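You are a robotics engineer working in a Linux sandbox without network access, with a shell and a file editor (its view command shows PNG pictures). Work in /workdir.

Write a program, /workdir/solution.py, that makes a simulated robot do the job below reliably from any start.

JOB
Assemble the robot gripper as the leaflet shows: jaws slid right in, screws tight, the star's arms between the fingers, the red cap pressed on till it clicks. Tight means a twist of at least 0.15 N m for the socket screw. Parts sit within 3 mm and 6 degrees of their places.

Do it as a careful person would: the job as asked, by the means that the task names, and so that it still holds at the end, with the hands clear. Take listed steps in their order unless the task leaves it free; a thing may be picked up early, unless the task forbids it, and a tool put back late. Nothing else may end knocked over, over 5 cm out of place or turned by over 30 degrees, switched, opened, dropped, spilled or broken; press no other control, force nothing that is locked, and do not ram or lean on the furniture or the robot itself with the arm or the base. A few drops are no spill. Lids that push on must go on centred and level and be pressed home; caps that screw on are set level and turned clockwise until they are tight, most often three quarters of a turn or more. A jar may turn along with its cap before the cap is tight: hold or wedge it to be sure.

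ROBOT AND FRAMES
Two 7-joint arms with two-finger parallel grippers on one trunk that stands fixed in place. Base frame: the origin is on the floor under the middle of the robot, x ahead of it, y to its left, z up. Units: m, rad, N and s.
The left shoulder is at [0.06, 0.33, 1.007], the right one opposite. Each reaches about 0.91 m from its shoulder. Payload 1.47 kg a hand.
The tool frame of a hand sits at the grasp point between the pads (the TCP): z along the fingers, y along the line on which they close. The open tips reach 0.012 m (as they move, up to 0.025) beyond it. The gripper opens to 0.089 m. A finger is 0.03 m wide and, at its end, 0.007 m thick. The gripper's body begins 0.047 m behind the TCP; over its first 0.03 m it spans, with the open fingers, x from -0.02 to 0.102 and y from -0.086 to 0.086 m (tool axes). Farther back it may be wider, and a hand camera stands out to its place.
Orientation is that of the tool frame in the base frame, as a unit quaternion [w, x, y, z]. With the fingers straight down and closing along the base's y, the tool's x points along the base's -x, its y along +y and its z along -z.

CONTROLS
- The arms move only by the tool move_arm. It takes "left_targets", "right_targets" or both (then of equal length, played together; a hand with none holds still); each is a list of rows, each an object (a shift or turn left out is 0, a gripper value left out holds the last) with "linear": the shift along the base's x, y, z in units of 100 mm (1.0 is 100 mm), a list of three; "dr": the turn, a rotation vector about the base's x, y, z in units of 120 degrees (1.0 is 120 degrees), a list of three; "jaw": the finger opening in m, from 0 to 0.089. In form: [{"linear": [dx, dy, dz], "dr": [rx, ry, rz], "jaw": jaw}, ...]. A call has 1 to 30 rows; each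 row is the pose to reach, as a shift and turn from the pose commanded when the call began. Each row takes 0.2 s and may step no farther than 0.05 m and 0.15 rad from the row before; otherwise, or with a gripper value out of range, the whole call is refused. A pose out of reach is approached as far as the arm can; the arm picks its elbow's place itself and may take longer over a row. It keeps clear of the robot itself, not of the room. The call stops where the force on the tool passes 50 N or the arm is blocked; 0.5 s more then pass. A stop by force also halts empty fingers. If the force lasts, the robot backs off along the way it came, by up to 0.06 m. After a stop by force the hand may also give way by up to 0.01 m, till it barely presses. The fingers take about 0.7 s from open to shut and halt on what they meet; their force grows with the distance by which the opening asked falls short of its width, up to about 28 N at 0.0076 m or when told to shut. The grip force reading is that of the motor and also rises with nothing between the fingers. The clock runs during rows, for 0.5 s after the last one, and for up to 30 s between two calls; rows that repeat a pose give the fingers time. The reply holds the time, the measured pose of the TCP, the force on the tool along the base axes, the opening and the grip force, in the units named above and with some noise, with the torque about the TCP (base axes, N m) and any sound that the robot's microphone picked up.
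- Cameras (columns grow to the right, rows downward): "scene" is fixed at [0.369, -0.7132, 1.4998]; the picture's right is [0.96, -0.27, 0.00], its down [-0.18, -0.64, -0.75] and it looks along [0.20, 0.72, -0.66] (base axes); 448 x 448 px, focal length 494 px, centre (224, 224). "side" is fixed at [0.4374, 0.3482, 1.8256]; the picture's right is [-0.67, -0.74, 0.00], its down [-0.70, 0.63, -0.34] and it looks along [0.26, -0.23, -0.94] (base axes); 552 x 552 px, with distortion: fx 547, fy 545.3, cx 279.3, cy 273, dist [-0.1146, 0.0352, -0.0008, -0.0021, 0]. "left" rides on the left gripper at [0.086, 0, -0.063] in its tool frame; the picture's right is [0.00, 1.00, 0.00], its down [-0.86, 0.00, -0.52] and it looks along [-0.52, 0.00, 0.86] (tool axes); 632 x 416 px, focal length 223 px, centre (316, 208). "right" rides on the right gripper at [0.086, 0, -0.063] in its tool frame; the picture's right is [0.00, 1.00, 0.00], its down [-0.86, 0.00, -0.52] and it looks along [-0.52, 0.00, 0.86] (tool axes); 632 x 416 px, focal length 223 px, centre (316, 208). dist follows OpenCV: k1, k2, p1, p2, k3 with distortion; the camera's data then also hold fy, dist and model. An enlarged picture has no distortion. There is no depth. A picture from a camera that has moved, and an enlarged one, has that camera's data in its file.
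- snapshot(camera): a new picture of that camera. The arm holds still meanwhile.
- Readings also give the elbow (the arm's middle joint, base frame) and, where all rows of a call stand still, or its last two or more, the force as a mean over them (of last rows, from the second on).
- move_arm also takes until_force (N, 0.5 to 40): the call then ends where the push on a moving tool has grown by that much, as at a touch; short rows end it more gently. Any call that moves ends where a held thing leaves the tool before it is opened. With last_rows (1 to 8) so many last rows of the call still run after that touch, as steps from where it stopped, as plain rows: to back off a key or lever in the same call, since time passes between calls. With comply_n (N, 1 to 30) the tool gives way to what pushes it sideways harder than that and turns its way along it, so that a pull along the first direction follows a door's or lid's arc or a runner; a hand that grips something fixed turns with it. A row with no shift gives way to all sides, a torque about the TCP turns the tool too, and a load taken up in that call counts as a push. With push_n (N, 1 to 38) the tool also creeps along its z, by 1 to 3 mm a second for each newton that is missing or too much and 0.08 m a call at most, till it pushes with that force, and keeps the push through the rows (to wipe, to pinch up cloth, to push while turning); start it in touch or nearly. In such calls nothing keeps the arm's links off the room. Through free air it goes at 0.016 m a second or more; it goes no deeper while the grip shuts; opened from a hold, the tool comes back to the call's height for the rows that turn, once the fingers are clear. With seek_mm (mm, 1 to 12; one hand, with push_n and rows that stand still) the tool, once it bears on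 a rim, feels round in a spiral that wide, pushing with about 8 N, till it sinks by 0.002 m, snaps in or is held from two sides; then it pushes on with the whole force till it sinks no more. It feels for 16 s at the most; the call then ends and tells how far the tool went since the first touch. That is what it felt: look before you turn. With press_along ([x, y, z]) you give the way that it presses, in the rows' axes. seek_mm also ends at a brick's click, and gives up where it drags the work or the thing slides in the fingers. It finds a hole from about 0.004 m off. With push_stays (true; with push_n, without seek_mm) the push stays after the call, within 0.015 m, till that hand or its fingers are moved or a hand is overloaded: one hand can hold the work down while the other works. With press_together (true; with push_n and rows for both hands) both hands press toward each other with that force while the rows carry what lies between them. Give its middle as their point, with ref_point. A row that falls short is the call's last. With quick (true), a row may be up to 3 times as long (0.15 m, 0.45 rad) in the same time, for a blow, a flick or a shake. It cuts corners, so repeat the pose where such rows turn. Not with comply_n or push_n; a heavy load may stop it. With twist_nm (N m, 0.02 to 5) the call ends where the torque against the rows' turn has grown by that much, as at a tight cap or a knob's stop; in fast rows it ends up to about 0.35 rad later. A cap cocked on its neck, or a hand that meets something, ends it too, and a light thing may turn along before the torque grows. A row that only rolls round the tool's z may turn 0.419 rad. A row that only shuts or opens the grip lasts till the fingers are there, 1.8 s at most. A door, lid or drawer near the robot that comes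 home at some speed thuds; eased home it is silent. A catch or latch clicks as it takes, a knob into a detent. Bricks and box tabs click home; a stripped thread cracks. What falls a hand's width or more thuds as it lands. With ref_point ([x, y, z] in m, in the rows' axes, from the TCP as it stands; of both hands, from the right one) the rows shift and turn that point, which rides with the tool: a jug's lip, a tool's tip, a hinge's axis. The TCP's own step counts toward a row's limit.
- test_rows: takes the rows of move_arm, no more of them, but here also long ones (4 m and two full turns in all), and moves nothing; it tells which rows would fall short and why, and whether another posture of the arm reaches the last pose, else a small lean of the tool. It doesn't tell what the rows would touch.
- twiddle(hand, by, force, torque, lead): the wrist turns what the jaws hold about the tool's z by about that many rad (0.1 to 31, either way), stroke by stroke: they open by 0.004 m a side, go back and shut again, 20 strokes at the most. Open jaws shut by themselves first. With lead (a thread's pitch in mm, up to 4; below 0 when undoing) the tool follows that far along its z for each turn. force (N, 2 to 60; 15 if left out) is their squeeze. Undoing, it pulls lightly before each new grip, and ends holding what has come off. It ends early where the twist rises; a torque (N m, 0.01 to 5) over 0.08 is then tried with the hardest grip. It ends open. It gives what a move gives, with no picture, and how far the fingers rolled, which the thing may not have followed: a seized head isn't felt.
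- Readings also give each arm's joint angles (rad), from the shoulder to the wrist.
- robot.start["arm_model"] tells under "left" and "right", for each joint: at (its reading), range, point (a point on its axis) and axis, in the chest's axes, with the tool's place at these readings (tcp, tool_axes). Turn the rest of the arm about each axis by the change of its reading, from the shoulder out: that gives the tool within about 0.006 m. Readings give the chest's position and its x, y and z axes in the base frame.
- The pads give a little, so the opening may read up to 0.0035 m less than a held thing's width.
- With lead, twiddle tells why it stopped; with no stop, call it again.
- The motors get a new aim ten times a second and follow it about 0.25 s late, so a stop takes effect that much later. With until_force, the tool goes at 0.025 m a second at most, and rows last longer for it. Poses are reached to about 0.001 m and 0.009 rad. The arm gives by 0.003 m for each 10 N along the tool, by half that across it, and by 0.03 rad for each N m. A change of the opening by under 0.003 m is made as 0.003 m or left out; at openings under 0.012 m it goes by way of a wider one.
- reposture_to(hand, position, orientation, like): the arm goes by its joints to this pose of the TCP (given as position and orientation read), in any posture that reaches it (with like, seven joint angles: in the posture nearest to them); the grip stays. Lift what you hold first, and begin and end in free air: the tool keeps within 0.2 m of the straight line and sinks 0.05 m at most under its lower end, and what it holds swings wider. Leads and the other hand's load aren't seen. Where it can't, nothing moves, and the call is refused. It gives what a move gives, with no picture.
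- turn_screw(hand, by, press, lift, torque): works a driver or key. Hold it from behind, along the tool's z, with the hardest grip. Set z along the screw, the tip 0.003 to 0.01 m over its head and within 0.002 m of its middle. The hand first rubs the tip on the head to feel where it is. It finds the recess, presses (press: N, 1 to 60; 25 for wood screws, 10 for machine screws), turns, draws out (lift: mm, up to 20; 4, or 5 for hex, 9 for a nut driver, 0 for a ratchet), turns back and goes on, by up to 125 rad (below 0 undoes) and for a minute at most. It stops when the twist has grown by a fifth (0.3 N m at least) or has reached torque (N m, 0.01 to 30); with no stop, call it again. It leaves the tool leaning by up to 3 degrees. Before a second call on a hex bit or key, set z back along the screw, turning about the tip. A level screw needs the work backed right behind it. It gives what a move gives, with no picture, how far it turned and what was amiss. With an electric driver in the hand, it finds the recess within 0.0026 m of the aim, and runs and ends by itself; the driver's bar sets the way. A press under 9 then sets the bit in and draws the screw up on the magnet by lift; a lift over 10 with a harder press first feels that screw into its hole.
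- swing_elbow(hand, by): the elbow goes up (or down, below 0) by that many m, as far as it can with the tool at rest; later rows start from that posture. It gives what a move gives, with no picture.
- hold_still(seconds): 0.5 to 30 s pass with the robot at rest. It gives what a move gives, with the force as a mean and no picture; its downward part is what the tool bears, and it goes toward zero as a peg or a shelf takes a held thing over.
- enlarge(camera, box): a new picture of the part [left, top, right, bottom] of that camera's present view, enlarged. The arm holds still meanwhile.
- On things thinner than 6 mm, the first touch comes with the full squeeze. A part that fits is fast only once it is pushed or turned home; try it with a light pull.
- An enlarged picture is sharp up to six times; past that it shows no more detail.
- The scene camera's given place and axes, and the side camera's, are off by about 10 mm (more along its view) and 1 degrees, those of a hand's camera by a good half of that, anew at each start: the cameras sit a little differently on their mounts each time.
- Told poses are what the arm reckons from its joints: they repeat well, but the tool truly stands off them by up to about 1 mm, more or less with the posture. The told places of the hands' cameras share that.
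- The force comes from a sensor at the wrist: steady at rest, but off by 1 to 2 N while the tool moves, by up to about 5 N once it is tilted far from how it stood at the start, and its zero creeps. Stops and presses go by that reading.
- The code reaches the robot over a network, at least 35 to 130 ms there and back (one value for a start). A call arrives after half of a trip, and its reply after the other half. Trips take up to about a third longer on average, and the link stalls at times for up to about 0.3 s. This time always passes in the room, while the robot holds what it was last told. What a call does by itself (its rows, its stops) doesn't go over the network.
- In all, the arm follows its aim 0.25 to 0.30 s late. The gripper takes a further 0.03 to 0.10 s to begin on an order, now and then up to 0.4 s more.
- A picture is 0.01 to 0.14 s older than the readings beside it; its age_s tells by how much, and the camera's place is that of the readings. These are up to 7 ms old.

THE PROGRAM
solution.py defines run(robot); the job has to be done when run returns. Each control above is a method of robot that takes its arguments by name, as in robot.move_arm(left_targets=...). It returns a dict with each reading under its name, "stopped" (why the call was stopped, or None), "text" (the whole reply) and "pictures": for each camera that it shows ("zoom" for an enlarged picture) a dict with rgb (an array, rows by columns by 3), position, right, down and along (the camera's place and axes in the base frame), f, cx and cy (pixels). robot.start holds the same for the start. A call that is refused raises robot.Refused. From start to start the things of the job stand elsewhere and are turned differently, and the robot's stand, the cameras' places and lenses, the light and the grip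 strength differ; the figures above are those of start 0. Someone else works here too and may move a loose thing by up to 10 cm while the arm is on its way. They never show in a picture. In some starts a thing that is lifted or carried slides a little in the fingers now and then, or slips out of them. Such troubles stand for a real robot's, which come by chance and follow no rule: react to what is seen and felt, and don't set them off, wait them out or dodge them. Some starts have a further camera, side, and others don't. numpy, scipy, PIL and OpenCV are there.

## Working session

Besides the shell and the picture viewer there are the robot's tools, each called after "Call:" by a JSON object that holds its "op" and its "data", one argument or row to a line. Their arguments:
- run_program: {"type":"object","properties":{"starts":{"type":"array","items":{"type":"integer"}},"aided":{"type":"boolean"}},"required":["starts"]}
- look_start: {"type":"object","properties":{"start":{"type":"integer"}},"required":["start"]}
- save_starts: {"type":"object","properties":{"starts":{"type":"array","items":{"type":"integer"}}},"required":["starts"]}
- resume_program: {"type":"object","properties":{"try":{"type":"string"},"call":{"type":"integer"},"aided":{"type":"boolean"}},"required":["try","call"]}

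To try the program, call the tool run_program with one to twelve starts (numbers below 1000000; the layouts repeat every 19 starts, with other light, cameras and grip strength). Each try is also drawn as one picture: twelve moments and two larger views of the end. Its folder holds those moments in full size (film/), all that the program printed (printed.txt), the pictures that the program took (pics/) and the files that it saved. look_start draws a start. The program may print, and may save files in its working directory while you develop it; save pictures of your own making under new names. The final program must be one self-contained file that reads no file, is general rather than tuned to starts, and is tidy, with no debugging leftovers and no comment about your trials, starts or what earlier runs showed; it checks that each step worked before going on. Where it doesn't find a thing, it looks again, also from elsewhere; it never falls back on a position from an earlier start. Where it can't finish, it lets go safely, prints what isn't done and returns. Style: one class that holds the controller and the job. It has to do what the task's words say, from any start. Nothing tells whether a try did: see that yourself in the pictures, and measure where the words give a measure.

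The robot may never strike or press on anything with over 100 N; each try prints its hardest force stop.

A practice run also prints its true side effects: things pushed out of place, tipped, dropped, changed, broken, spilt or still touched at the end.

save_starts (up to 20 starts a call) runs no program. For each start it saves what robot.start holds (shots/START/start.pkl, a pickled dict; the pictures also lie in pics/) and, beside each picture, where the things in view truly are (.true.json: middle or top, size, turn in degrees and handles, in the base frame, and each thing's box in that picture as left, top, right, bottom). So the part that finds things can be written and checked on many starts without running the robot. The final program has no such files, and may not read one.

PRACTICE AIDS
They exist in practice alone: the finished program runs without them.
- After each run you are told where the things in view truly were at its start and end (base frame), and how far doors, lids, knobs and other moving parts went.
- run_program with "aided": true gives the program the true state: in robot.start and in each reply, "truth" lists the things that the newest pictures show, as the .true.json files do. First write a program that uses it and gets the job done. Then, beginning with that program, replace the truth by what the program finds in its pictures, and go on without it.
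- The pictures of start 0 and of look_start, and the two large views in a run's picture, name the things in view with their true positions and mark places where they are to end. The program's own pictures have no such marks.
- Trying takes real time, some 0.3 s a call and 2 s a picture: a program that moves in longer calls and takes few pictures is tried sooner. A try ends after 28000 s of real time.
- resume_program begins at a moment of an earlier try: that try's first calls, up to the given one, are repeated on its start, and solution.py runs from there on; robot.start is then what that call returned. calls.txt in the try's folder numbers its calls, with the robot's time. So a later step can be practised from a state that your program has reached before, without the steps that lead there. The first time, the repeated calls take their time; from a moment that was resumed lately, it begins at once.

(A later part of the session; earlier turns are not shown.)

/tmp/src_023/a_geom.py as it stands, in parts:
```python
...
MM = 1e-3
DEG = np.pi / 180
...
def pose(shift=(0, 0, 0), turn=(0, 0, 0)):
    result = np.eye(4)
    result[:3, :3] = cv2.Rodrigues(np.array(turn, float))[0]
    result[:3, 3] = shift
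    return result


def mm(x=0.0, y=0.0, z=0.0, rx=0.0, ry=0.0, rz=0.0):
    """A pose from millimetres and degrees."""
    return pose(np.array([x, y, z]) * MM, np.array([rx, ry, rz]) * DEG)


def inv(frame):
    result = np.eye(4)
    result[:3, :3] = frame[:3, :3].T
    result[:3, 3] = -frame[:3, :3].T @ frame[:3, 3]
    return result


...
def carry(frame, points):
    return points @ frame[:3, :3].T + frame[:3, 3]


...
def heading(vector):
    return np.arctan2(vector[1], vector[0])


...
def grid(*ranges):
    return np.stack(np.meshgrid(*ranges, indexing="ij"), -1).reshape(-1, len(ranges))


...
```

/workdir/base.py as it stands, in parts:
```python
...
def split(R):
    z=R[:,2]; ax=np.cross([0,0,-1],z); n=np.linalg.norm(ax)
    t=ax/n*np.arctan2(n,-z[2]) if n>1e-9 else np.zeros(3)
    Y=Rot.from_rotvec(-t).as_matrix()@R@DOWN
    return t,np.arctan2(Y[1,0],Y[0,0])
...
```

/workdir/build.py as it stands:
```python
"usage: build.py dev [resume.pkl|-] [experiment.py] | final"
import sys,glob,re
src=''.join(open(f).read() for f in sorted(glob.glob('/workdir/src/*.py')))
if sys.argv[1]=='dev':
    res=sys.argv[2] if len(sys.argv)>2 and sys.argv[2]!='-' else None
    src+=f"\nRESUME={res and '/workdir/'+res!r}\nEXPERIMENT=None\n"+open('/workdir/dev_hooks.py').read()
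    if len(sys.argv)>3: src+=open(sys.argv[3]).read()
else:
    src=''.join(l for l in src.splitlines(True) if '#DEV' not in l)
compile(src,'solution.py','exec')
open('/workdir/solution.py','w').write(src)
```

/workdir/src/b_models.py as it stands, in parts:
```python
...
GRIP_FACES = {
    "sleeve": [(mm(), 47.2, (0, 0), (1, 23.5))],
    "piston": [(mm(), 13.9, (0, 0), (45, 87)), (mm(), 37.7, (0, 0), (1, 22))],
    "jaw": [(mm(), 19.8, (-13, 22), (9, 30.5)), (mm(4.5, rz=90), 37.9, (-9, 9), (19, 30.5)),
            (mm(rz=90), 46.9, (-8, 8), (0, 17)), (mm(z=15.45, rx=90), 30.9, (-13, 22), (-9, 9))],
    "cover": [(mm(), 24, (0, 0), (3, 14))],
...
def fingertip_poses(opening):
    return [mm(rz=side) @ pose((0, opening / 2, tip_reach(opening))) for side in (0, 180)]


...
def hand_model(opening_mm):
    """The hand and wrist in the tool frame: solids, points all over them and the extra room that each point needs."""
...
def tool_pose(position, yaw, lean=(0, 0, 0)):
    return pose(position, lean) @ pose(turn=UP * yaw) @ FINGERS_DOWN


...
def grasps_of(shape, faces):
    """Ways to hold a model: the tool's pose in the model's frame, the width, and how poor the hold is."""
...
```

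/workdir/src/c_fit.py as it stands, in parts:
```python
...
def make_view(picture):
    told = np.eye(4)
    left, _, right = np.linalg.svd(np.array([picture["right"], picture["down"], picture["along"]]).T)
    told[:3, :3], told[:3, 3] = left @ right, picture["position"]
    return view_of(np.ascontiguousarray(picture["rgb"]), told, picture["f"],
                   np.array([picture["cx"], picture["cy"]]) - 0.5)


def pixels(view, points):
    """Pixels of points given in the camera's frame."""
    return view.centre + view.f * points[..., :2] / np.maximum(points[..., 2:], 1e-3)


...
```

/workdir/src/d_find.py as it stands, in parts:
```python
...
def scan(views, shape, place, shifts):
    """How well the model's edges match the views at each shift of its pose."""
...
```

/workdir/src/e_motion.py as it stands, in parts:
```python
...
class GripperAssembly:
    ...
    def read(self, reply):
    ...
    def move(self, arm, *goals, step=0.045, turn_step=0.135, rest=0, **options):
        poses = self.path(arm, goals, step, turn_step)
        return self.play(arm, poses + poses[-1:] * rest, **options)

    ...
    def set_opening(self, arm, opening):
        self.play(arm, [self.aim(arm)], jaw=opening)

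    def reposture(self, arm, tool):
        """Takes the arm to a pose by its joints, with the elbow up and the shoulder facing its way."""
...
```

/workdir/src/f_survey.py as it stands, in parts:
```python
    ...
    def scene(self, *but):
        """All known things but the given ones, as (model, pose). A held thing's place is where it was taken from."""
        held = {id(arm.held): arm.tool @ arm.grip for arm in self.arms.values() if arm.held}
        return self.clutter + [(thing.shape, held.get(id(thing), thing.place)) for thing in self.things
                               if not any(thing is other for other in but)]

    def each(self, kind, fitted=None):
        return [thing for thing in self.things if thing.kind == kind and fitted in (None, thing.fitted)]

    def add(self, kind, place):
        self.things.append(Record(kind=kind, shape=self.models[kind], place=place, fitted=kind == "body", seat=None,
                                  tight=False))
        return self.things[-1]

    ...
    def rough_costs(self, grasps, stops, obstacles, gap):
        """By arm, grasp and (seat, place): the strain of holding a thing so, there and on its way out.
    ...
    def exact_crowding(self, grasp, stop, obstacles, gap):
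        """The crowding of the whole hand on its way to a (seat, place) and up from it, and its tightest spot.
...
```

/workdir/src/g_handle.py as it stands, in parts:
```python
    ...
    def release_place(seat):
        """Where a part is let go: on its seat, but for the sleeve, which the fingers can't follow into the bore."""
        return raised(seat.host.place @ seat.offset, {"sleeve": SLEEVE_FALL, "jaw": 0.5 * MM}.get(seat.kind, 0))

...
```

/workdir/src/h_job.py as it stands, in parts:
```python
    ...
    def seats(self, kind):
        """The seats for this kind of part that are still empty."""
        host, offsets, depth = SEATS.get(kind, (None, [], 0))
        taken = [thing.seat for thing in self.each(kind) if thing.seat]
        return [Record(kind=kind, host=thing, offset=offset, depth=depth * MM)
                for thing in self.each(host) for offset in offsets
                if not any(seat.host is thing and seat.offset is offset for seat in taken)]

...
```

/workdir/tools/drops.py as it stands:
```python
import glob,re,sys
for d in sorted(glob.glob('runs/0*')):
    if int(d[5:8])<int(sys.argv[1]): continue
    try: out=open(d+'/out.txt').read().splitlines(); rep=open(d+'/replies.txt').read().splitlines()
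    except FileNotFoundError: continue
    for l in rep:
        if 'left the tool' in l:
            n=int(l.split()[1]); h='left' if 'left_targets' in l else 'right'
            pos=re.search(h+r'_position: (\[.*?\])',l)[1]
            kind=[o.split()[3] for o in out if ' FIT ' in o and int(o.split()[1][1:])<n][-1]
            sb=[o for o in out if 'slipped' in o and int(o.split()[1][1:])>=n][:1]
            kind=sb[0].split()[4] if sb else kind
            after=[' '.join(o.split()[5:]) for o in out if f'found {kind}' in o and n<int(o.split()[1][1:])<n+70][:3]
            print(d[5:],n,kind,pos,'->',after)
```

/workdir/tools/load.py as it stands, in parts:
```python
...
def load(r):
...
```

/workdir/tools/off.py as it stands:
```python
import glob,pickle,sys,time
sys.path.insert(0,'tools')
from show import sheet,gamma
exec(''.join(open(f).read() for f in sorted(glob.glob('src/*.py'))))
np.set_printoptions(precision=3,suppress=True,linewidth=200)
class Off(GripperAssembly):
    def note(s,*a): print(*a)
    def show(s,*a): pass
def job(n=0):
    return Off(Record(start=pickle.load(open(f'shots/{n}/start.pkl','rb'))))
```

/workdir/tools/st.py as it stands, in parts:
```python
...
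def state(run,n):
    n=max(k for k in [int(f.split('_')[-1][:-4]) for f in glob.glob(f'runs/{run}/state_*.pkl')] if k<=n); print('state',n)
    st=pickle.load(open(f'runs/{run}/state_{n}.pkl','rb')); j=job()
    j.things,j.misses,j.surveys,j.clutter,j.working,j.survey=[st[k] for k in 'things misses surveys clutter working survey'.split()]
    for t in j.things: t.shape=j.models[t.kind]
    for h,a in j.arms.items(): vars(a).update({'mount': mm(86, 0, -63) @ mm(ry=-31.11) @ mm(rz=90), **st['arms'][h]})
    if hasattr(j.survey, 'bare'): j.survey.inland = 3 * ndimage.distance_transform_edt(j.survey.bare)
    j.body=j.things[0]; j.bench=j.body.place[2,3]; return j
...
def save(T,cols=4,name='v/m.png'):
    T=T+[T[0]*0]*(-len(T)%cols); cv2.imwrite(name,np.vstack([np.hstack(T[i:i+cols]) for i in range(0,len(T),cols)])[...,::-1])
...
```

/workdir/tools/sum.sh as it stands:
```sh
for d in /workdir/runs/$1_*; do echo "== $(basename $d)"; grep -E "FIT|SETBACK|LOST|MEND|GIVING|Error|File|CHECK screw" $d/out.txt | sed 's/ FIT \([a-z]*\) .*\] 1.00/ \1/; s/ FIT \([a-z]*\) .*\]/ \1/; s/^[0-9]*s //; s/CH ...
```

View /workdir/v/m.png

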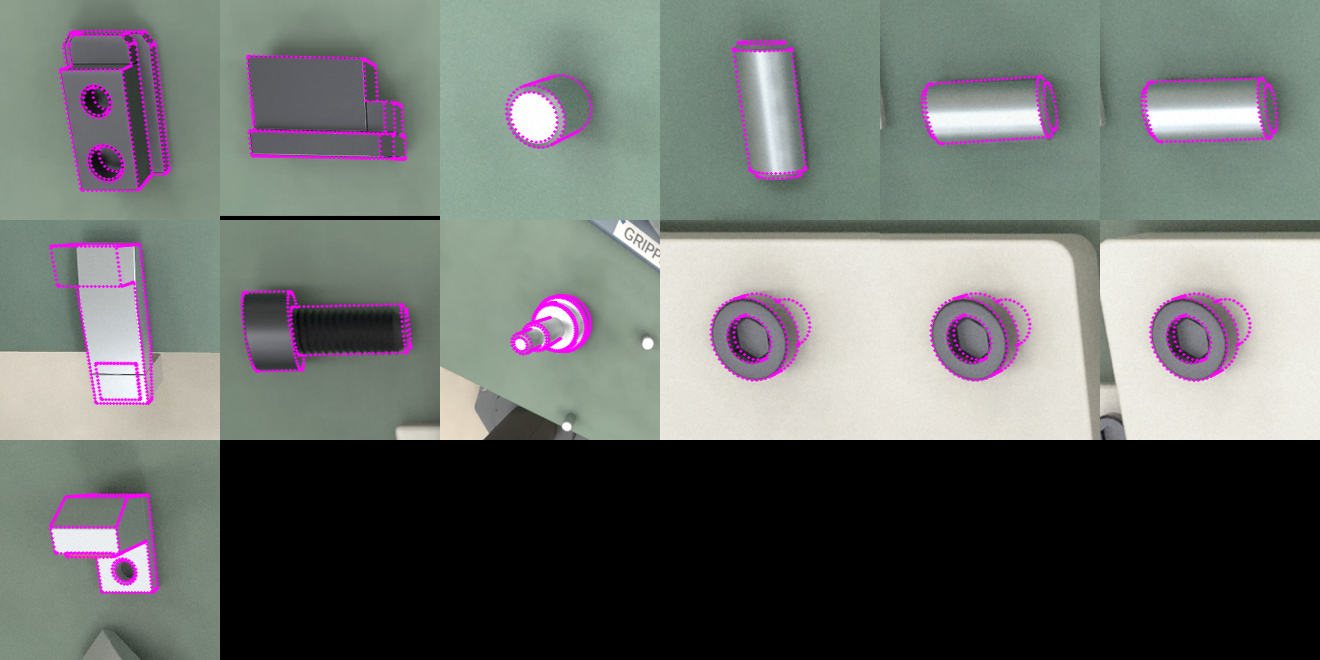

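Call:
{"op": "run_program", "data": {
  "starts": [3,4,6,11,12,14]
}}

```text
start 3: the program ran to its end; ended at 2054 s after 890 calls; force stops 0; side effects: none; picture: runs/024_start3/film.png
truly, at the start (base frame, m): bronze guide sleeve middle [0.394, 0.439, 0.752], turned -46.0 degrees; piston middle [0.675, 0.042, 0.796], turned 99.0 degrees; blue chip cover middle [0.356, 0.081, 0.748], turned 110.0 degrees; black base jaw middle [0.369, 0.156, 0.755], turned -156.0 degrees; dowel pin middle [0.389, -0.339, 0.745], turned 2.0 degrees; aluminium finger middle [0.618, 0.148, 0.771], turned -164.0 degrees; black base jaw middle [0.395, 0.223, 0.755], turned 118.0 degrees; dowel pin middle [0.529, -0.265, 0.751], turned -93.0 degrees; aluminium finger middle [0.593, 0.256, 0.771], turned 141.0 degrees; black base jaw middle [0.37, 0.306, 0.755], turned -119.0 degrees; dowel pin middle [0.375, 0.02, 0.751], turned -103.0 degrees; aluminium finger middle [0.484, 0.336, 0.771], turned -132.0 degrees; brass pusher star middle [0.49, -0.358, 0.747], turned -94.0 degrees; socket screw middle [0.415, -0.205, 0.758], turned -90.0 degrees; socket screw middle [0.415, -0.245, 0.758], turned -90.0 degrees; socket screw middle [0.415, -0.285, 0.758], turned -90.0 degrees
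truly, at the end (base frame, m): bronze guide sleeve middle [0.51, 0.0, 0.792], turned -71.0 degrees; piston middle [0.511, 0.0, 0.835], turned 64.0 degrees; blue chip cover middle [0.511, 0.001, 0.832], turned 125.0 degrees; black base jaw middle [0.491, -0.033, 0.821], turned -121.0 degrees; dowel pin middle [0.483, 0.045, 0.836], turned 4.0 degrees; aluminium finger middle [0.488, -0.037, 0.868], turned -121.0 degrees; black base jaw middle [0.549, 0.0, 0.821], turned -1.0 degrees; dowel pin middle [0.564, -0.001, 0.836], turned -154.0 degrees; aluminium finger middle [0.488, 0.037, 0.868], turned 120.0 degrees; black base jaw middle [0.491, 0.033, 0.821], turned 121.0 degrees; dowel pin middle [0.484, -0.045, 0.836], turned -127.0 degrees; aluminium finger middle [0.555, -0.001, 0.868], turned -1.0 degrees; brass pusher star middle [0.517, -0.01, 0.875], turned 30.0 degrees; socket screw middle [0.544, 0.0, 0.844], turned 54.0 degrees; socket screw middle [0.493, 0.029, 0.844], turned -71.0 degrees; socket screw middle [0.493, -0.029, 0.844], turned 54.0 degrees
Setback: the left hand met something
The gripper is assembled.

start 4: the program ran to its end; ended at 3342 s after 1360 calls; force stops 0; side effects: none; picture: runs/024_start4/film.png
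truly, at the start (base frame, m): bronze guide sleeve middle [0.757, 0.412, 0.752], turned -26.0 degrees; piston middle [0.831, 0.175, 0.796], turned -164.0 degrees; blue chip cover middle [0.565, 0.072, 0.748], turned 90.0 degrees; black base jaw middle [0.615, 0.221, 0.755], turned -30.0 degrees; dowel pin middle [0.736, -0.34, 0.751], turned -102.0 degrees; aluminium finger middle [0.73, 0.183, 0.771], turned 121.0 degrees; black base jaw middle [0.552, 0.295, 0.755], turned 107.0 degrees; dowel pin middle [0.739, -0.171, 0.751], turned -67.0 degrees; aluminium finger middle [0.773, 0.312, 0.771], turned -162.0 degrees; black base jaw middle [0.57, 0.415, 0.755], turned -126.0 degrees; dowel pin middle [0.492, 0.089, 0.751], turned 72.0 degrees; aluminium finger middle [0.718, 0.301, 0.771], turned -105.0 degrees; brass pusher star middle [0.714, -0.322, 0.747], turned -56.0 degrees; socket screw middle [0.615, -0.155, 0.758], turned -90.0 degrees; socket screw middle [0.615, -0.195, 0.758], turned -90.0 degrees; socket screw middle [0.615, -0.235, 0.758], turned -90.0 degrees
truly, at the end (base frame, m): bronze guide sleeve middle [0.71, 0.049, 0.792], turned -161.0 degrees; piston middle [0.711, 0.049, 0.835], turned 139.0 degrees; blue chip cover middle [0.565, 0.072, 0.748], turned 90.0 degrees; black base jaw middle [0.566, -0.053, 0.755], turned 120.0 degrees; dowel pin middle [0.736, -0.34, 0.751], turned -102.0 degrees; aluminium finger middle [0.73, 0.183, 0.771], turned 121.0 degrees; black base jaw middle [0.691, 0.016, 0.821], turned -120.0 degrees; dowel pin middle [0.743, -0.171, 0.751], turned -24.0 degrees; aluminium finger middle [0.773, 0.312, 0.771], turned -162.0 degrees; black base jaw middle [0.691, 0.082, 0.821], turned 120.0 degrees; dowel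 pin middle [0.492, 0.089, 0.751], turned 72.0 degrees; aluminium finger middle [0.718, 0.301, 0.771], turned -105.0 degrees; brass pusher star middle [0.714, -0.322, 0.747], turned -56.0 degrees; socket screw middle [0.615, -0.155, 0.758], turned -90.0 degrees; socket screw middle [0.615, -0.195, 0.758], turned -90.0 degrees; socket screw middle [0.615, -0.235, 0.758], turned -90.0 degrees
Setback: the jaw slipped out of the fingers
Setback: the jaw slipped out of the fingers
Setback: the jaw slipped out of the fingers
Setback: the jaw slipped out of the fingers
Setback: the jaw slipped out of the fingers
Not done: put the jaw in place, put the cover in place, put the dowel in place, put the finger in place, put the screw in place, tighten the screws, put the star in place, put the cap in place, check the assembly

start 6: the program ran to its end; ended at 1998 s after 907 calls; force stops 0; side effects: none; picture: runs/024_start6/film.png
truly, at the start (base frame, m): bronze guide sleeve middle [0.741, 0.01, 0.752], turned -46.0 degrees; piston middle [0.47, -0.053, 0.796], turned 119.0 degrees; blue chip cover middle [0.733, -0.197, 0.748], turned -40.0 degrees; black base jaw middle [0.441, 0.087, 0.755], turned -10.0 degrees; dowel pin middle [0.394, -0.09, 0.751], turned 57.0 degrees; aluminium finger middle [0.683, 0.089, 0.771], turned 15.0 degrees; black base jaw middle [0.514, 0.087, 0.755], turned 120.0 degrees; dowel pin middle [0.491, -0.116, 0.751], turned 173.0 degrees; aluminium finger middle [0.586, 0.114, 0.771], turned 136.0 degrees; black base jaw middle [0.538, 0.229, 0.755], turned -92.0 degrees; dowel pin middle [0.692, -0.507, 0.751], turned 92.0 degrees; aluminium finger middle [0.688, 0.204, 0.771], turned -108.0 degrees; brass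 pusher star middle [0.602, -0.475, 0.747], turned -92.0 degrees; socket screw middle [0.52, -0.262, 0.745], turned 170.0 degrees; socket screw middle [0.515, -0.345, 0.758], turned -90.0 degrees; socket screw middle [0.515, -0.385, 0.758], turned -90.0 degrees
truly, at the end (base frame, m): bronze guide sleeve middle [0.61, -0.1, 0.792], turned -103.0 degrees; piston middle [0.61, -0.101, 0.835], turned 101.0 degrees; blue chip cover middle [0.611, -0.101, 0.832], turned -2.0 degrees; black base jaw middle [0.591, -0.068, 0.821], turned 120.0 degrees; dowel pin middle [0.583, -0.146, 0.836], turned -32.0 degrees; aluminium finger middle [0.655, -0.1, 0.868], turned 0.0 degrees; black base jaw middle [0.649, -0.1, 0.821], turned -1.0 degrees; dowel pin middle [0.583, -0.055, 0.836], turned -81.0 degrees; aluminium finger middle [0.588, -0.139, 0.868], turned -122.0 degrees; black base jaw middle [0.59, -0.134, 0.821], turned -121.0 degrees; dowel pin middle [0.663, -0.1, 0.836], turned 130.0 degrees; aluminium finger middle [0.588, -0.063, 0.868], turned 121.0 degrees; brass pusher star middle [0.598, -0.101, 0.875], turned -90.0 degrees; socket screw middle [0.644, -0.1, 0.844], turned 123.0 degrees; socket screw middle [0.593, -0.072, 0.844], turned -64.0 degrees; socket screw middle [0.593, -0.13, 0.844], turned 51.0 degrees
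Setback: the jaw slipped out of the fingers
Setback: the jaw slipped out of the fingers
The gripper is assembled.

start 11: the program ran to its end; ended at 3335 s after 1652 calls; force stops 0; side effects: none; picture: runs/024_start11/film.png
truly, at the start (base frame, m): bronze guide sleeve middle [0.59, 0.179, 0.752], turned -99.0 degrees; piston middle [0.54, 0.035, 0.796], turned 142.0 degrees; blue chip cover middle [0.765, 0.163, 0.748], turned -103.0 degrees; black base jaw middle [0.596, 0.243, 0.755], turned -6.0 degrees; dowel pin middle [0.535, -0.089, 0.751], turned -134.0 degrees; aluminium finger middle [0.68, 0.247, 0.771], turned 31.0 degrees; black base jaw middle [0.492, 0.232, 0.755], turned 87.0 degrees; dowel pin middle [0.464, -0.129, 0.751], turned 62.0 degrees; aluminium finger middle [0.766, 0.272, 0.771], turned 84.0 degrees; black base jaw middle [0.527, 0.307, 0.755], turned -107.0 degrees; dowel pin middle [0.759, -0.079, 0.751], turned 153.0 degrees; aluminium finger middle [0.692, 0.429, 0.771], turned -101.0 degrees; brass pusher star middle [0.653, -0.29, 0.747], turned -10.0 degrees; socket screw middle [0.55, -0.135, 0.758], turned -71.0 degrees; socket screw middle [0.565, -0.195, 0.758], turned -90.0 degrees; socket screw middle [0.565, -0.235, 0.758], turned -90.0 degrees
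truly, at the end (base frame, m): bronze guide sleeve middle [0.66, 0.049, 0.792], turned -119.0 degrees; piston middle [0.66, 0.049, 0.835], turned 146.0 degrees; blue chip cover middle [0.66, 0.05, 0.832], turned -82.0 degrees; black base jaw middle [0.64, 0.016, 0.821], turned -120.0 degrees; dowel pin middle [0.634, 0.096, 0.836], turned -107.0 degrees; aluminium finger middle [0.638, 0.011, 0.868], turned -121.0 degrees; black base jaw middle [0.698, 0.05, 0.821], turned -1.0 degrees; dowel pin middle [0.633, 0.003, 0.836], turned 122.0 degrees; aluminium finger middle [0.703, 0.05, 0.868], turned 0.0 degrees; black base jaw middle [0.641, 0.084, 0.821], turned 119.0 degrees; dowel pin middle [0.713, 0.05, 0.836], turned -123.0 degrees; aluminium finger middle [0.639, 0.088, 0.868], turned 119.0 degrees; brass pusher star middle [0.648, 0.049, 0.875], turned -90.0 degrees; socket screw middle [0.643, 0.02, 0.844], turned -20.0 degrees; socket screw middle [0.643, 0.079, 0.844], turned -44.0 degrees; socket screw middle [0.693, 0.05, 0.844], turned 142.0 degrees
Setback: the jaw is not where it was
Setback: the dowel slipped out of the fingers
Setback: the dowel slipped out of the fingers
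Setback: the dowel slipped out of the fingers
Setback: the dowel sits askew in the fingers
Setback: the finger slipped out of the fingers
Not done: check the assembly

start 12: the program ran to its end; ended at 1995 s after 892 calls; force stops 0; side effects: none; picture: runs/024_start12/film.png
truly, at the start (base frame, m): bronze guide sleeve middle [0.743, 0.316, 0.752], turned 122.0 degrees; piston middle [0.699, 0.148, 0.796], turned -111.0 degrees; blue chip cover middle [0.721, 0.008, 0.748], turned 130.0 degrees; black base jaw middle [0.482, 0.055, 0.755], turned 3.0 degrees; dowel pin middle [0.555, 0.052, 0.751], turned -32.0 degrees; aluminium finger middle [0.623, 0.153, 0.771], turned 24.0 degrees; black base jaw middle [0.5, 0.118, 0.755], turned 147.0 degrees; dowel pin middle [0.669, -0.324, 0.751], turned -125.0 degrees; aluminium finger middle [0.645, 0.084, 0.771], turned 148.0 degrees; black base jaw middle [0.537, 0.257, 0.755], turned -85.0 degrees; dowel pin middle [0.622, -0.117, 0.763], turned -81.0 degrees; aluminium finger middle [0.615, 0.28, 0.771], turned 10.0 degrees; brass pusher star middle [0.599, -0.432, 0.747], turned -121.0 degrees; socket screw middle [0.515, -0.255, 0.758], turned -90.0 degrees; socket screw middle [0.515, -0.295, 0.758], turned -90.0 degrees; socket screw middle [0.515, -0.335, 0.758], turned -90.0 degrees
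truly, at the end (base frame, m): bronze guide sleeve middle [0.61, -0.05, 0.792], turned 87.0 degrees; piston middle [0.61, -0.05, 0.835], turned -124.0 degrees; blue chip cover middle [0.61, -0.05, 0.832], turned 149.0 degrees; black base jaw middle [0.649, -0.05, 0.821], turned 1.0 degrees; dowel pin middle [0.584, -0.096, 0.836], turned -85.0 degrees; aluminium finger middle [0.655, -0.05, 0.868], turned 0.0 degrees; black base jaw middle [0.591, -0.083, 0.821], turned -120.0 degrees; dowel pin middle [0.663, -0.05, 0.836], turned 32.0 degrees; aluminium finger middle [0.587, -0.012, 0.868], turned 119.0 degrees; black base jaw middle [0.59, -0.016, 0.821], turned 120.0 degrees; dowel pin middle [0.583, -0.004, 0.836], turned 70.0 degrees; aluminium finger middle [0.588, -0.088, 0.868], turned -122.0 degrees; brass pusher star middle [0.598, -0.05, 0.875], turned -90.0 degrees; socket screw middle [0.644, -0.05, 0.844], turned -15.0 degrees; socket screw middle [0.593, -0.079, 0.844], turned 54.0 degrees; socket screw middle [0.592, -0.02, 0.844], turned -58.0 degrees
Setback: the dowel does not go in
The gripper is assembled.

start 14: the program ran to its end; ended at 1834 s after 871 calls; force stops 0; side effects: none; picture: runs/024_start14/film.png
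truly, at the start (base frame, m): bronze guide sleeve middle [0.541, 0.222, 0.752], turned 73.0 degrees; piston middle [0.702, 0.216, 0.796], turned 27.0 degrees; blue chip cover middle [0.815, -0.148, 0.748], turned -43.0 degrees; black base jaw middle [0.576, 0.012, 0.755], turned 35.0 degrees; dowel pin middle [0.486, 0.034, 0.751], turned 140.0 degrees; aluminium finger middle [0.614, 0.103, 0.771], turned 19.0 degrees; black base jaw middle [0.519, 0.114, 0.755], turned 148.0 degrees; dowel pin middle [0.777, -0.28, 0.751], turned 135.0 degrees; aluminium finger middle [0.678, 0.131, 0.771], turned 115.0 degrees; black base jaw middle [0.535, 0.297, 0.755], turned -101.0 degrees; dowel pin middle [0.501, -0.362, 0.751], turned 131.0 degrees; aluminium finger middle [0.775, 0.254, 0.771], turned -102.0 degrees; brass pusher star middle [0.703, -0.495, 0.747], turned -105.0 degrees; socket screw middle [0.565, -0.305, 0.758], turned -90.0 degrees; socket screw middle [0.565, -0.345, 0.758], turned -90.0 degrees; socket screw middle [0.565, -0.385, 0.758], turned -90.0 degrees
truly, at the end (base frame, m): bronze guide sleeve middle [0.66, -0.1, 0.792], turned 79.0 degrees; piston middle [0.66, -0.101, 0.835], turned 68.0 degrees; blue chip cover middle [0.66, -0.1, 0.832], turned 22.0 degrees; black base jaw middle [0.699, -0.1, 0.821], turned -1.0 degrees; dowel pin middle [0.633, -0.146, 0.836], turned 118.0 degrees; aluminium finger middle [0.704, -0.101, 0.868], turned 0.0 degrees; black base jaw middle [0.641, -0.134, 0.821], turned -121.0 degrees; dowel pin middle [0.713, -0.101, 0.836], turned 157.0 degrees; aluminium finger middle [0.638, -0.062, 0.868], turned 122.0 degrees; black base jaw middle [0.641, -0.067, 0.821], turned 119.0 degrees; dowel pin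 middle [0.634, -0.054, 0.836], turned 140.0 degrees; aluminium finger middle [0.638, -0.138, 0.868], turned -121.0 degrees; brass pusher star middle [0.648, -0.101, 0.875], turned -90.0 degrees; socket screw middle [0.694, -0.1, 0.844], turned -15.0 degrees; socket screw middle [0.643, -0.071, 0.844], turned -67.0 degrees; socket screw middle [0.643, -0.129, 0.844], turned 53.0 degrees
Setback: the finger slipped out of the fingers
Setback: the star slipped out of the fingers
The gripper is assembled.
```

```bash
cd /workdir && sh tools/sum.sh 024 700 | sed 's/SETBACK/!/g; s/ out of the fingers//g' | grep -A1 -E "start(4|11|3|12)"; grep -E "FIT jaw| plan " runs/024_start4/out.txt | sed -n 8,42p | cut -c1-90 | sed 's/^[0-9]*s //' | tr '\n' ';' | sed 's/  */ /g'
```

```text
== 024_start11
#53 sleeve;#77 piston;#95 jaw;#113 jaw;#132 jaw;#139 ! the jaw is not where it was ;#176 jaw;#195 cover;#214 dowel;#232 dowel;#250 dowel;#263 ! the dowel slipped ;#318 dowel -0.0000;#330 ! the dowel slipped ;#382 dowel 0.0000;#399 dowel;#411 ! the dowel slipped ;#467 dowel -0.0000;#483 dowel;#504 ! the dowel sits askew in the fingers ;#547 dowel;#566 finger;#585 finger;#604 finger;#616 ! the finger slipped ;#653 finger -0.0000;#680 screw;#705 screw;#724 screw;#742 screw;#932 T;#1288 T;#1357 T;#1576 T;#1592 star;#1611 cap;
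--
== 024_start12
#83 sleeve;#121 piston;#139 jaw;#157 jaw;#177 jaw;#197 cover;#217 dowel;#237 dowel;#285 ! the dowel does not go in ;#332 dowel;#351 dowel;#372 finger;#391 finger;#410 finger;#429 screw;#455 screw;#473 screw;#609 T;#711 T;#829 T;#845 star;#864 cap;
--
== 024_start3
#67 sleeve;#87 piston;#105 jaw;#123 jaw;#142 jaw;#160 cover;#197 dowel;#215 dowel;#233 dowel 0.0000;#251 dowel -0.0007;#269 ! the left hand met something ;#325 MEND jaw [1.9 -0.4 0.0 -6.0];#343 dowel 0.0000;#360 dowel -0.0004;#376 dowel;#395 finger;#415 finger;#433 finger;#454 screw;#472 screw;#492 screw;#624 T;#726 T;#827 T;#842 star;#862 cap;
--
== 024_start4
#53 sleeve;#99 piston;#117 jaw;#128 ! the jaw slipped ;#163 jaw;#182 jaw;#194 ! the jaw slipped ;#225 jaw;#245 jaw;#262 jaw;#278 jaw;#294 jaw;#312 jaw;#324 ! the jaw slipped ;#383 jaw;#400 jaw;#417 jaw;#433 jaw;#450 jaw;#467 jaw;#483 jaw;#500 jaw;#517 jaw;#533 jaw;#550 jaw;#567 jaw;#583 jaw;#600 jaw;#617 jaw;#633 jaw;#650 jaw;#667 jaw;#684 jaw;#701 jaw;#717 jaw;#734 jaw;#751 jaw;#767 jaw;#784 jaw;#801 jaw;#817 jaw;#834 jaw;#851 jaw;#867 jaw;#884 jaw;#901 jaw;#918 jaw;#935 jaw;#952 jaw;#969 jaw;#986 jaw;#1003 jaw;#1019 jaw;#1036 jaw;#1052 ! the jaw slipped ;#1098 jaw;#1114 jaw;#1130 jaw;#1142 S
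#117 plan pass 0.0050 6990 1 0.93;#117 plan pass 0.0050 6990 1 0.86;#117 FIT jaw [0.570 0.416 0.740] 1.00;#121 plan pass 0.0050 6990 1 0.86;#121 plan left 0.86 0.0050 0.15 0.0000 False;#163 plan pass 0.0050 6990 1 0.86;#163 plan pass 0.0050 6990 1 0.93;#163 plan pass 0.0050 6990 1 0.91;#163 FIT jaw [0.569 0.414 0.740] 1.00;#168 plan pass 0.0050 6990 1 0.86;#168 plan left 0.86 0.0050 0.15 0.0000 False;#182 plan pass 0.0050 6990 1 1.21;#182 plan pass 0.0050 6990 1 1.04;#182 FIT jaw [0.614 0.223 0.739] 1.00;#186 plan pass 0.0050 6990 1 1.04;#186 plan left 1.04 0.0050 0.15 0.0000 False;#225 plan pass 0.0050 6990 1 1.21;#225 plan pass 0.0050 6990 81 4.47;#225 FIT jaw [0.552 0.296 0.739] 1.00;#230 plan pass 0.0050 6990 1 1.21;#230 plan left 1.21 0.0050 0.15 0.0000 False;#245 plan pass 0.0050 6990 11 inf;#245 plan pass 0.0025 6990 5 inf;#245 plan pass 0.0040 6990 94 3.35;#245 FIT jaw [0.731 -0.192 0.739] 1.00;#250 plan pass 0.0050 6990 7 inf;#250 plan pass 0.0025 6990 5 inf;#250 plan pass 0.0040 6990 42 3.37;#250 plan right 3.37 0.0050 0.18 8.00 True;#262 plan pass 0.0050 6990 27 inf;#262 plan pass 0.0025 6990 0 inf;#262 plan pass 0.0040 6990 1 5.31;#262 FIT jaw [0.557 -0.015 0.739] 1.00;#266 plan pass 0.0050 6990 27 inf;#266 plan pass 0.0025 6990 0 inf;
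```

```bash
cd /workdir && grep -E "FIT jaw| plan (left|right)| insert" runs/023_start4/out.txt | sed -n 5,16p | cut -c1-110; python3 tools/drops.py 24 | cut -c1-170; cat > t1.py <<'E'
exec(open('tools/pl.py').read().split("if __name__")[0])
j=state('024_start4',262); t=j.each('jaw',fitted=False)[0]; seat=j.seats('jaw')[0]; ob=j.scene(t)
G=grasps_of(t.shape,GRIP_FACES['jaw']); e=[(seat,j.release_place(seat))]
st,cr=j.rough_costs(G,e,ob,2.5*MM); c=st.min(0)[:,0]+cr[:,0]+[g.cost for g in G]; print(np.isfinite(c).sum(),np.isfinite(st.min(0)).sum())
print([(carry(p,np.zeros(3)).round(3),round(heading(p[:3,0])/DEG),(m.high-m.low).round(3)) for m,p in j.clutter])
seen=set()
for k in np.argsort(c)[:np.isfinite(c).sum()]:
    g=G[k]; x,spot=j.exact_crowding(g,e[0],ob,2.5*MM); b=e[0][1]@g.tool; key=(round(g.width/MM),round(np.arccos(-b[2,2])/DEG),round(b[2,0],1))
    if key not in seen or np.isfinite(x): print(key,round(c[k],1),st[:,k,0].round(1),x,spot.round(3),b[:3,3].round(3)); seen.add(key)
E
python3 t1.py | head -30
```

```text
199s #91 FIT jaw [0.570 0.416 0.740] 1.00
211s #95   plan left 0.86 0.0050 0.15 0.0000 False
235s #107   insert False [-0.65 -0.36 0.18 0.08 -0.08 0.03] [-1.8 1.6 0.2] 
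239s #110 FIT jaw [0.614 0.223 0.739] 1.00
246s #114   plan left 1.04 0.0050 0.15 0.0000 False
269s #126   insert False [-0.30 0.31 0.02 -0.03 -0.21 -0.06] [-1.0 -1.4 -0.1] 
272s #129 FIT jaw [0.552 0.296 0.739] 1.00
285s #134   plan left 2.72 0.0050 0.56 22.00 False
309s #146   insert False [0.78 0.24 0.46 -0.04 -0.20 -0.21] [3.1 -1.0 0.0] 
322s #153   plan left 2.52 0.0100 1.02 15.00 False
347s #166   insert False [0.21 -0.19 0.01 -0.01 0.06 -0.00] [-0.3 -0.1 1.6] 
375s #173   plan left 2.31 0.0080 1.01 0.0000 False
024_start11 262 dowel [0.7372, -0.0135, 0.8689] -> ['0.30 [0.594 0.030 0.761] -0.23', '-0.12 [0.591 0.090 0.750] 0.0000', '0.51 [0.739 -0.045 0.745] -0.0000']
024_start11 329 dowel [0.7298, -0.0734, 0.7884] -> ['0.55 [0.735 -0.058 0.744] 0.0000', '-0.0442 [0.592 0.053 0.751] -0.0000', '0.0680 [0.701 0.088 0.812] 0.0000']
024_start11 410 dowel [0.6637, -0.0791, 0.8449] -> ['-0.0220 [0.591 0.031 0.751] 0.0000', '-0.0010 [0.592 0.090 0.751] 0.0000', '0.18 [0.592 0.054 0.753] 0.0000']
024_start11 615 finger [0.665, 0.2941, 0.7951] -> ['0.79 [0.703 0.249 0.752] -0.0000']
024_start14 256 finger [0.6421, -0.0067, 0.9307] -> ['0.75 [0.776 0.253 0.740] 1.00', '0.72 [0.654 0.012 0.740] 1.00']
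024_start14 789 star [0.7137, -0.4977, 0.8882] -> ['0.97 [0.714 -0.501 0.741] 1.00']
024_start4 127 jaw [0.5664, 0.4101, 0.8111] -> ['0.87 [0.569 0.414 0.740] 1.00', '0.87 [0.552 0.296 0.739] 1.00', '0.86 [0.614 0.223 0.739] 1.00']
024_start4 193 jaw [0.657, -0.0352, 0.903] -> ['0.88 [0.552 0.296 0.739] 1.00', '0.82 [0.731 -0.192 0.739] 1.00']
024_start4 323 jaw [0.5928, 0.2917, 0.8033] -> ['0.88 [0.601 0.337 0.739] 1.00']
024_start4 1141 jaw [0.5613, 0.0416, 0.8337] -> ['0.87 [0.559 -0.002 0.739] 1.00']
024_start6 123 jaw [0.512, 0.0898, 0.8116] -> ['0.79 [0.539 0.228 0.739] 1.00', '0.73 [0.516 0.086 0.740] 1.00', '0.69 [0.441 0.086 0.740] 1.00']
024_start6 233 jaw [0.5369, 0.2111, 0.8127] -> ['0.83 [0.539 0.227 0.740] 1.00']
state 262
100 1408
[(array([ 0.926, -0.069,  0.739]), -5, array([0.262, 0.431, 0.275]))]
(20, 22, np.float64(0.4)) 0.7 [0.4 inf] inf [0.712 0.051 0.89 ] [0.735 0.051 0.854]
(20, 22, np.float64(-0.4)) 0.9 [0.6 inf] inf [0.709 0.051 0.88 ] [0.735 0.051 0.854]
(20, 30, np.float64(0.5)) 1.7 [1.2 inf] inf [0.71  0.051 0.887] [0.734 0.051 0.855]
(20, 30, np.float64(-0.5)) 1.9 [1.3 inf] inf [0.71  0.051 0.887] [0.734 0.051 0.855]
(20, 45, np.float64(0.7)) 2.5 [inf 1.8] inf [0.71  0.051 0.876] [0.727 0.051 0.852]
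(20, 45, np.float64(-0.7)) 2.5 [inf 1.8] inf [0.665 0.066 0.819] [0.727 0.051 0.852]
(20, 60, np.float64(-0.9)) 3.2 [3.5 2.1] inf [0.672 0.081 0.791] [0.722 0.051 0.851]
(20, 60, np.float64(0.9)) 3.3 [3.6 2.2] inf [0.71  0.051 0.854] [0.722 0.051 0.851]
```

```bash
cd /workdir; ls -d runs/00* | tr '\n' ' '; for d in runs/00[1-5]*; do echo $d $(ls $d/pics/*.png 2>/dev/null | wc -l); done; cat e1.py | head -20
```

```text
runs/002_start0 runs/003_start11 runs/003_start2 runs/003_start3 runs/003_start6 runs/003_start8 runs/003_start9 runs/004_start0 runs/005_start0 runs/006_start0 runs/007_start4 runs/007_start5 runs/008_start100 runs/008_start120 runs/008_start140 runs/008_start182 runs/008_start202 runs/008_start40 runs/008_start60 runs/008_start80 runs/009_start13 runs/002_start0 17
runs/003_start11 6
runs/003_start2 6
runs/003_start3 6
runs/003_start6 6
runs/003_start8 6
runs/003_start9 6
runs/004_start0 15
runs/005_start0 107
def EXPERIMENT(j):
    for kind in SEATS:
        for t in j.each(kind, True):
            t.seat = min(j.seats(kind), key=lambda s: norm((s.host.place @ s.offset - t.place)[:3, 3])); t.place = t.seat.host.place @ t.seat.offset
    key = j.each('key')[0]; key.place = raised(key.place, -0.006)
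    plan = j.plan_key(key); arm = plan.arm
    j.inspect(arm, key, lean_and_yaw(plan.start @ plan.grasp.tool)[1]); plan = j.plan_key(key)
    j.note('plan', plan.cost, plan.grasp.tool[2, 2])
    plan.grasp.tool = mm(z=108, rz=90) @ FINGERS_DOWN @ mm(ry=24) @ pose(UP * (0.019 - tip_reach(0.076)))
    j.take(key, plan); j.lift(arm)
    screw = j.each('screw', True)[0]
    def probe(arm, screw):
        j.checkpoint('probe')
        for k in range(14):
            j.turn_key(arm, -3 * DEG, 0.1, 0); j.note('  probe', heading((arm.tool @ arm.grip)[:3, 0]) / DEG, arm.torque, arm.force, arm.opening, j.sounds(), j.peek(arm, screw) if k % 2 else '')
            if arm.torque[2] > 1.5: break
        j.turn_key(arm, 5 * DEG, 0.1, 0); j.note('  eased', arm.torque)
        return True
    j.probe = probe
    j.checkpoint('key')
```

```bash
cd /workdir && cat > e1.py <<'E'
def EXPERIMENT(j):
    arm = j.arms['right']; cam = make_view(j.robot.start['pictures']['scene']); c = cam.told
    j.reposture(j.arms['left'], j.arms['left'].park); j.reposture(arm, tool_pose((0.5, -0.3, 1.06), np.pi))
    j.set_opening(arm, 0.02); out = []
    for k, (a, opening) in enumerate(((0, 0.02), (90, 0.02), (90, 0.05))):
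        tool = c @ mm(0, 80, 560) @ mm(rx=-90) @ mm(rz=a)
        j.set_opening(arm, opening); j.move(arm, tool, rest=2)
        p = j.robot.enlarge(camera='scene', box=[104, 90, 344, 330])['pictures']['zoom']
        out.append((p, arm.tool, arm.opening))
    pickle.dump(out, open('hand.pkl', 'wb'))
E
python3 build.py dev - e1.py
```

```text
(no output)
```

Call:
{"op": "run_program", "data": {
  "starts": [0],
  "aided": true
}}

```text
start 0: the program ran to its end; ended at 19 s after 12 calls; force stops 0; side effects: none; picture: runs/025_start0/film.png
truly, at the start (base frame, m): bronze guide sleeve middle [0.858, 0.381, 0.752], turned 159.0 degrees; piston middle [0.586, 0.166, 0.796], turned 48.0 degrees; blue chip cover middle [0.808, 0.148, 0.748], turned -140.0 degrees; black base jaw middle [0.505, 0.173, 0.755], turned -1.0 degrees; dowel pin middle [0.686, -0.154, 0.751], turned 35.0 degrees; aluminium finger middle [0.678, 0.248, 0.771], turned -7.0 degrees; black base jaw middle [0.485, 0.232, 0.755], turned 133.0 degrees; dowel pin middle [0.443, -0.107, 0.751], turned 35.0 degrees; aluminium finger middle [0.739, 0.216, 0.771], turned 106.0 degrees; black base jaw middle [0.527, 0.331, 0.755], turned -100.0 degrees; dowel pin middle [0.496, -0.056, 0.751], turned 56.0 degrees; aluminium finger middle [0.631, 0.308, 0.771], turned -158.0 degrees; brass pusher star middle [0.657, -0.287, 0.747], turned 142.0 degrees; socket screw middle [0.565, -0.155, 0.758], turned -90.0 degrees; socket screw middle [0.565, -0.195, 0.758], turned -90.0 degrees; socket screw middle [0.565, -0.235, 0.758], turned -90.0 degrees
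truly, at the end (base frame, m): bronze guide sleeve middle [0.858, 0.381, 0.752], turned 159.0 degrees; piston middle [0.586, 0.166, 0.796], turned 48.0 degrees; blue chip cover middle [0.808, 0.148, 0.748], turned -140.0 degrees; black base jaw middle [0.505, 0.173, 0.755], turned -1.0 degrees; dowel pin middle [0.686, -0.154, 0.751], turned 35.0 degrees; aluminium finger middle [0.678, 0.248, 0.771], turned -7.0 degrees; black base jaw middle [0.485, 0.232, 0.755], turned 133.0 degrees; dowel pin middle [0.443, -0.107, 0.751], turned 35.0 degrees; aluminium finger middle [0.739, 0.216, 0.771], turned 106.0 degrees; black base jaw middle [0.527, 0.331, 0.755], turned -100.0 degrees; dowel pin middle [0.496, -0.056, 0.751], turned 56.0 degrees; aluminium finger middle [0.631, 0.308, 0.771], turned -158.0 degrees; brass pusher star middle [0.657, -0.287, 0.747], turned 142.0 degrees; socket screw middle [0.565, -0.155, 0.758], turned -90.0 degrees; socket screw middle [0.565, -0.195, 0.758], turned -90.0 degrees; socket screw middle [0.565, -0.235, 0.758], turned -90.0 degrees
```

```bash
cd /workdir && cat > t2.py <<'E'
exec(open('tools/st.py').read())
j=job(); T=[]
for k,(p,tool,op) in enumerate(pickle.load(open('runs/025_start0/hand.pkl','rb'))):
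    v=make_view(p); tip=j.models['fingertip']
    sh=grid(np.arange(-25,25,.5),np.arange(-25,25,.5),[0])*MM@v.camera[:3,:3].T
    sc=sum(scan([v],tip,tool@f,sh) for f in fingertip_poses(op)); tool=pose(sh[sc.argmax()])@tool; print(sh[sc.argmax()],sc.max(),v.size)
    im=cv2.resize((255*(v.rgb/255.)**.55).astype(np.uint8),None,fx=1.3,fy=1.3)
    for a in range(-80,121,20):
        for z in range(-140,41,20):
            u=(pixels(v,carry(inv(v.camera)@tool,np.array([a*(k==0),a*(k>0),z])*MM))+.5)*1.3
            cv2.circle(im,tuple(u.astype(int)),2,(255,255,0) if a and z else (0,255,255),-1)
    for s in hand_model(round(op/MM)).solids[4:7]:
        if (k==0)==(s is hand_model(round(op/MM)).solids[6]):
            u=(pixels(v,carry(inv(v.camera)@tool@s.at,np.c_[s.outline,0*s.outline[:,0]]))+.5)*1.3; cv2.polylines(im,[u.astype(np.int32)],True,(255,0,255))
    T.append(im)
save(T,3)
E
python3 t2.py
```

```text
[ 0.004 -0.008 -0.007] 0.6446623093681918 [448 448]
[ 0.004 -0.008 -0.008] 0.674074074074074 [448 448]
[ 0.004 -0.008 -0.008] 0.683841684822077 [448 448]
```

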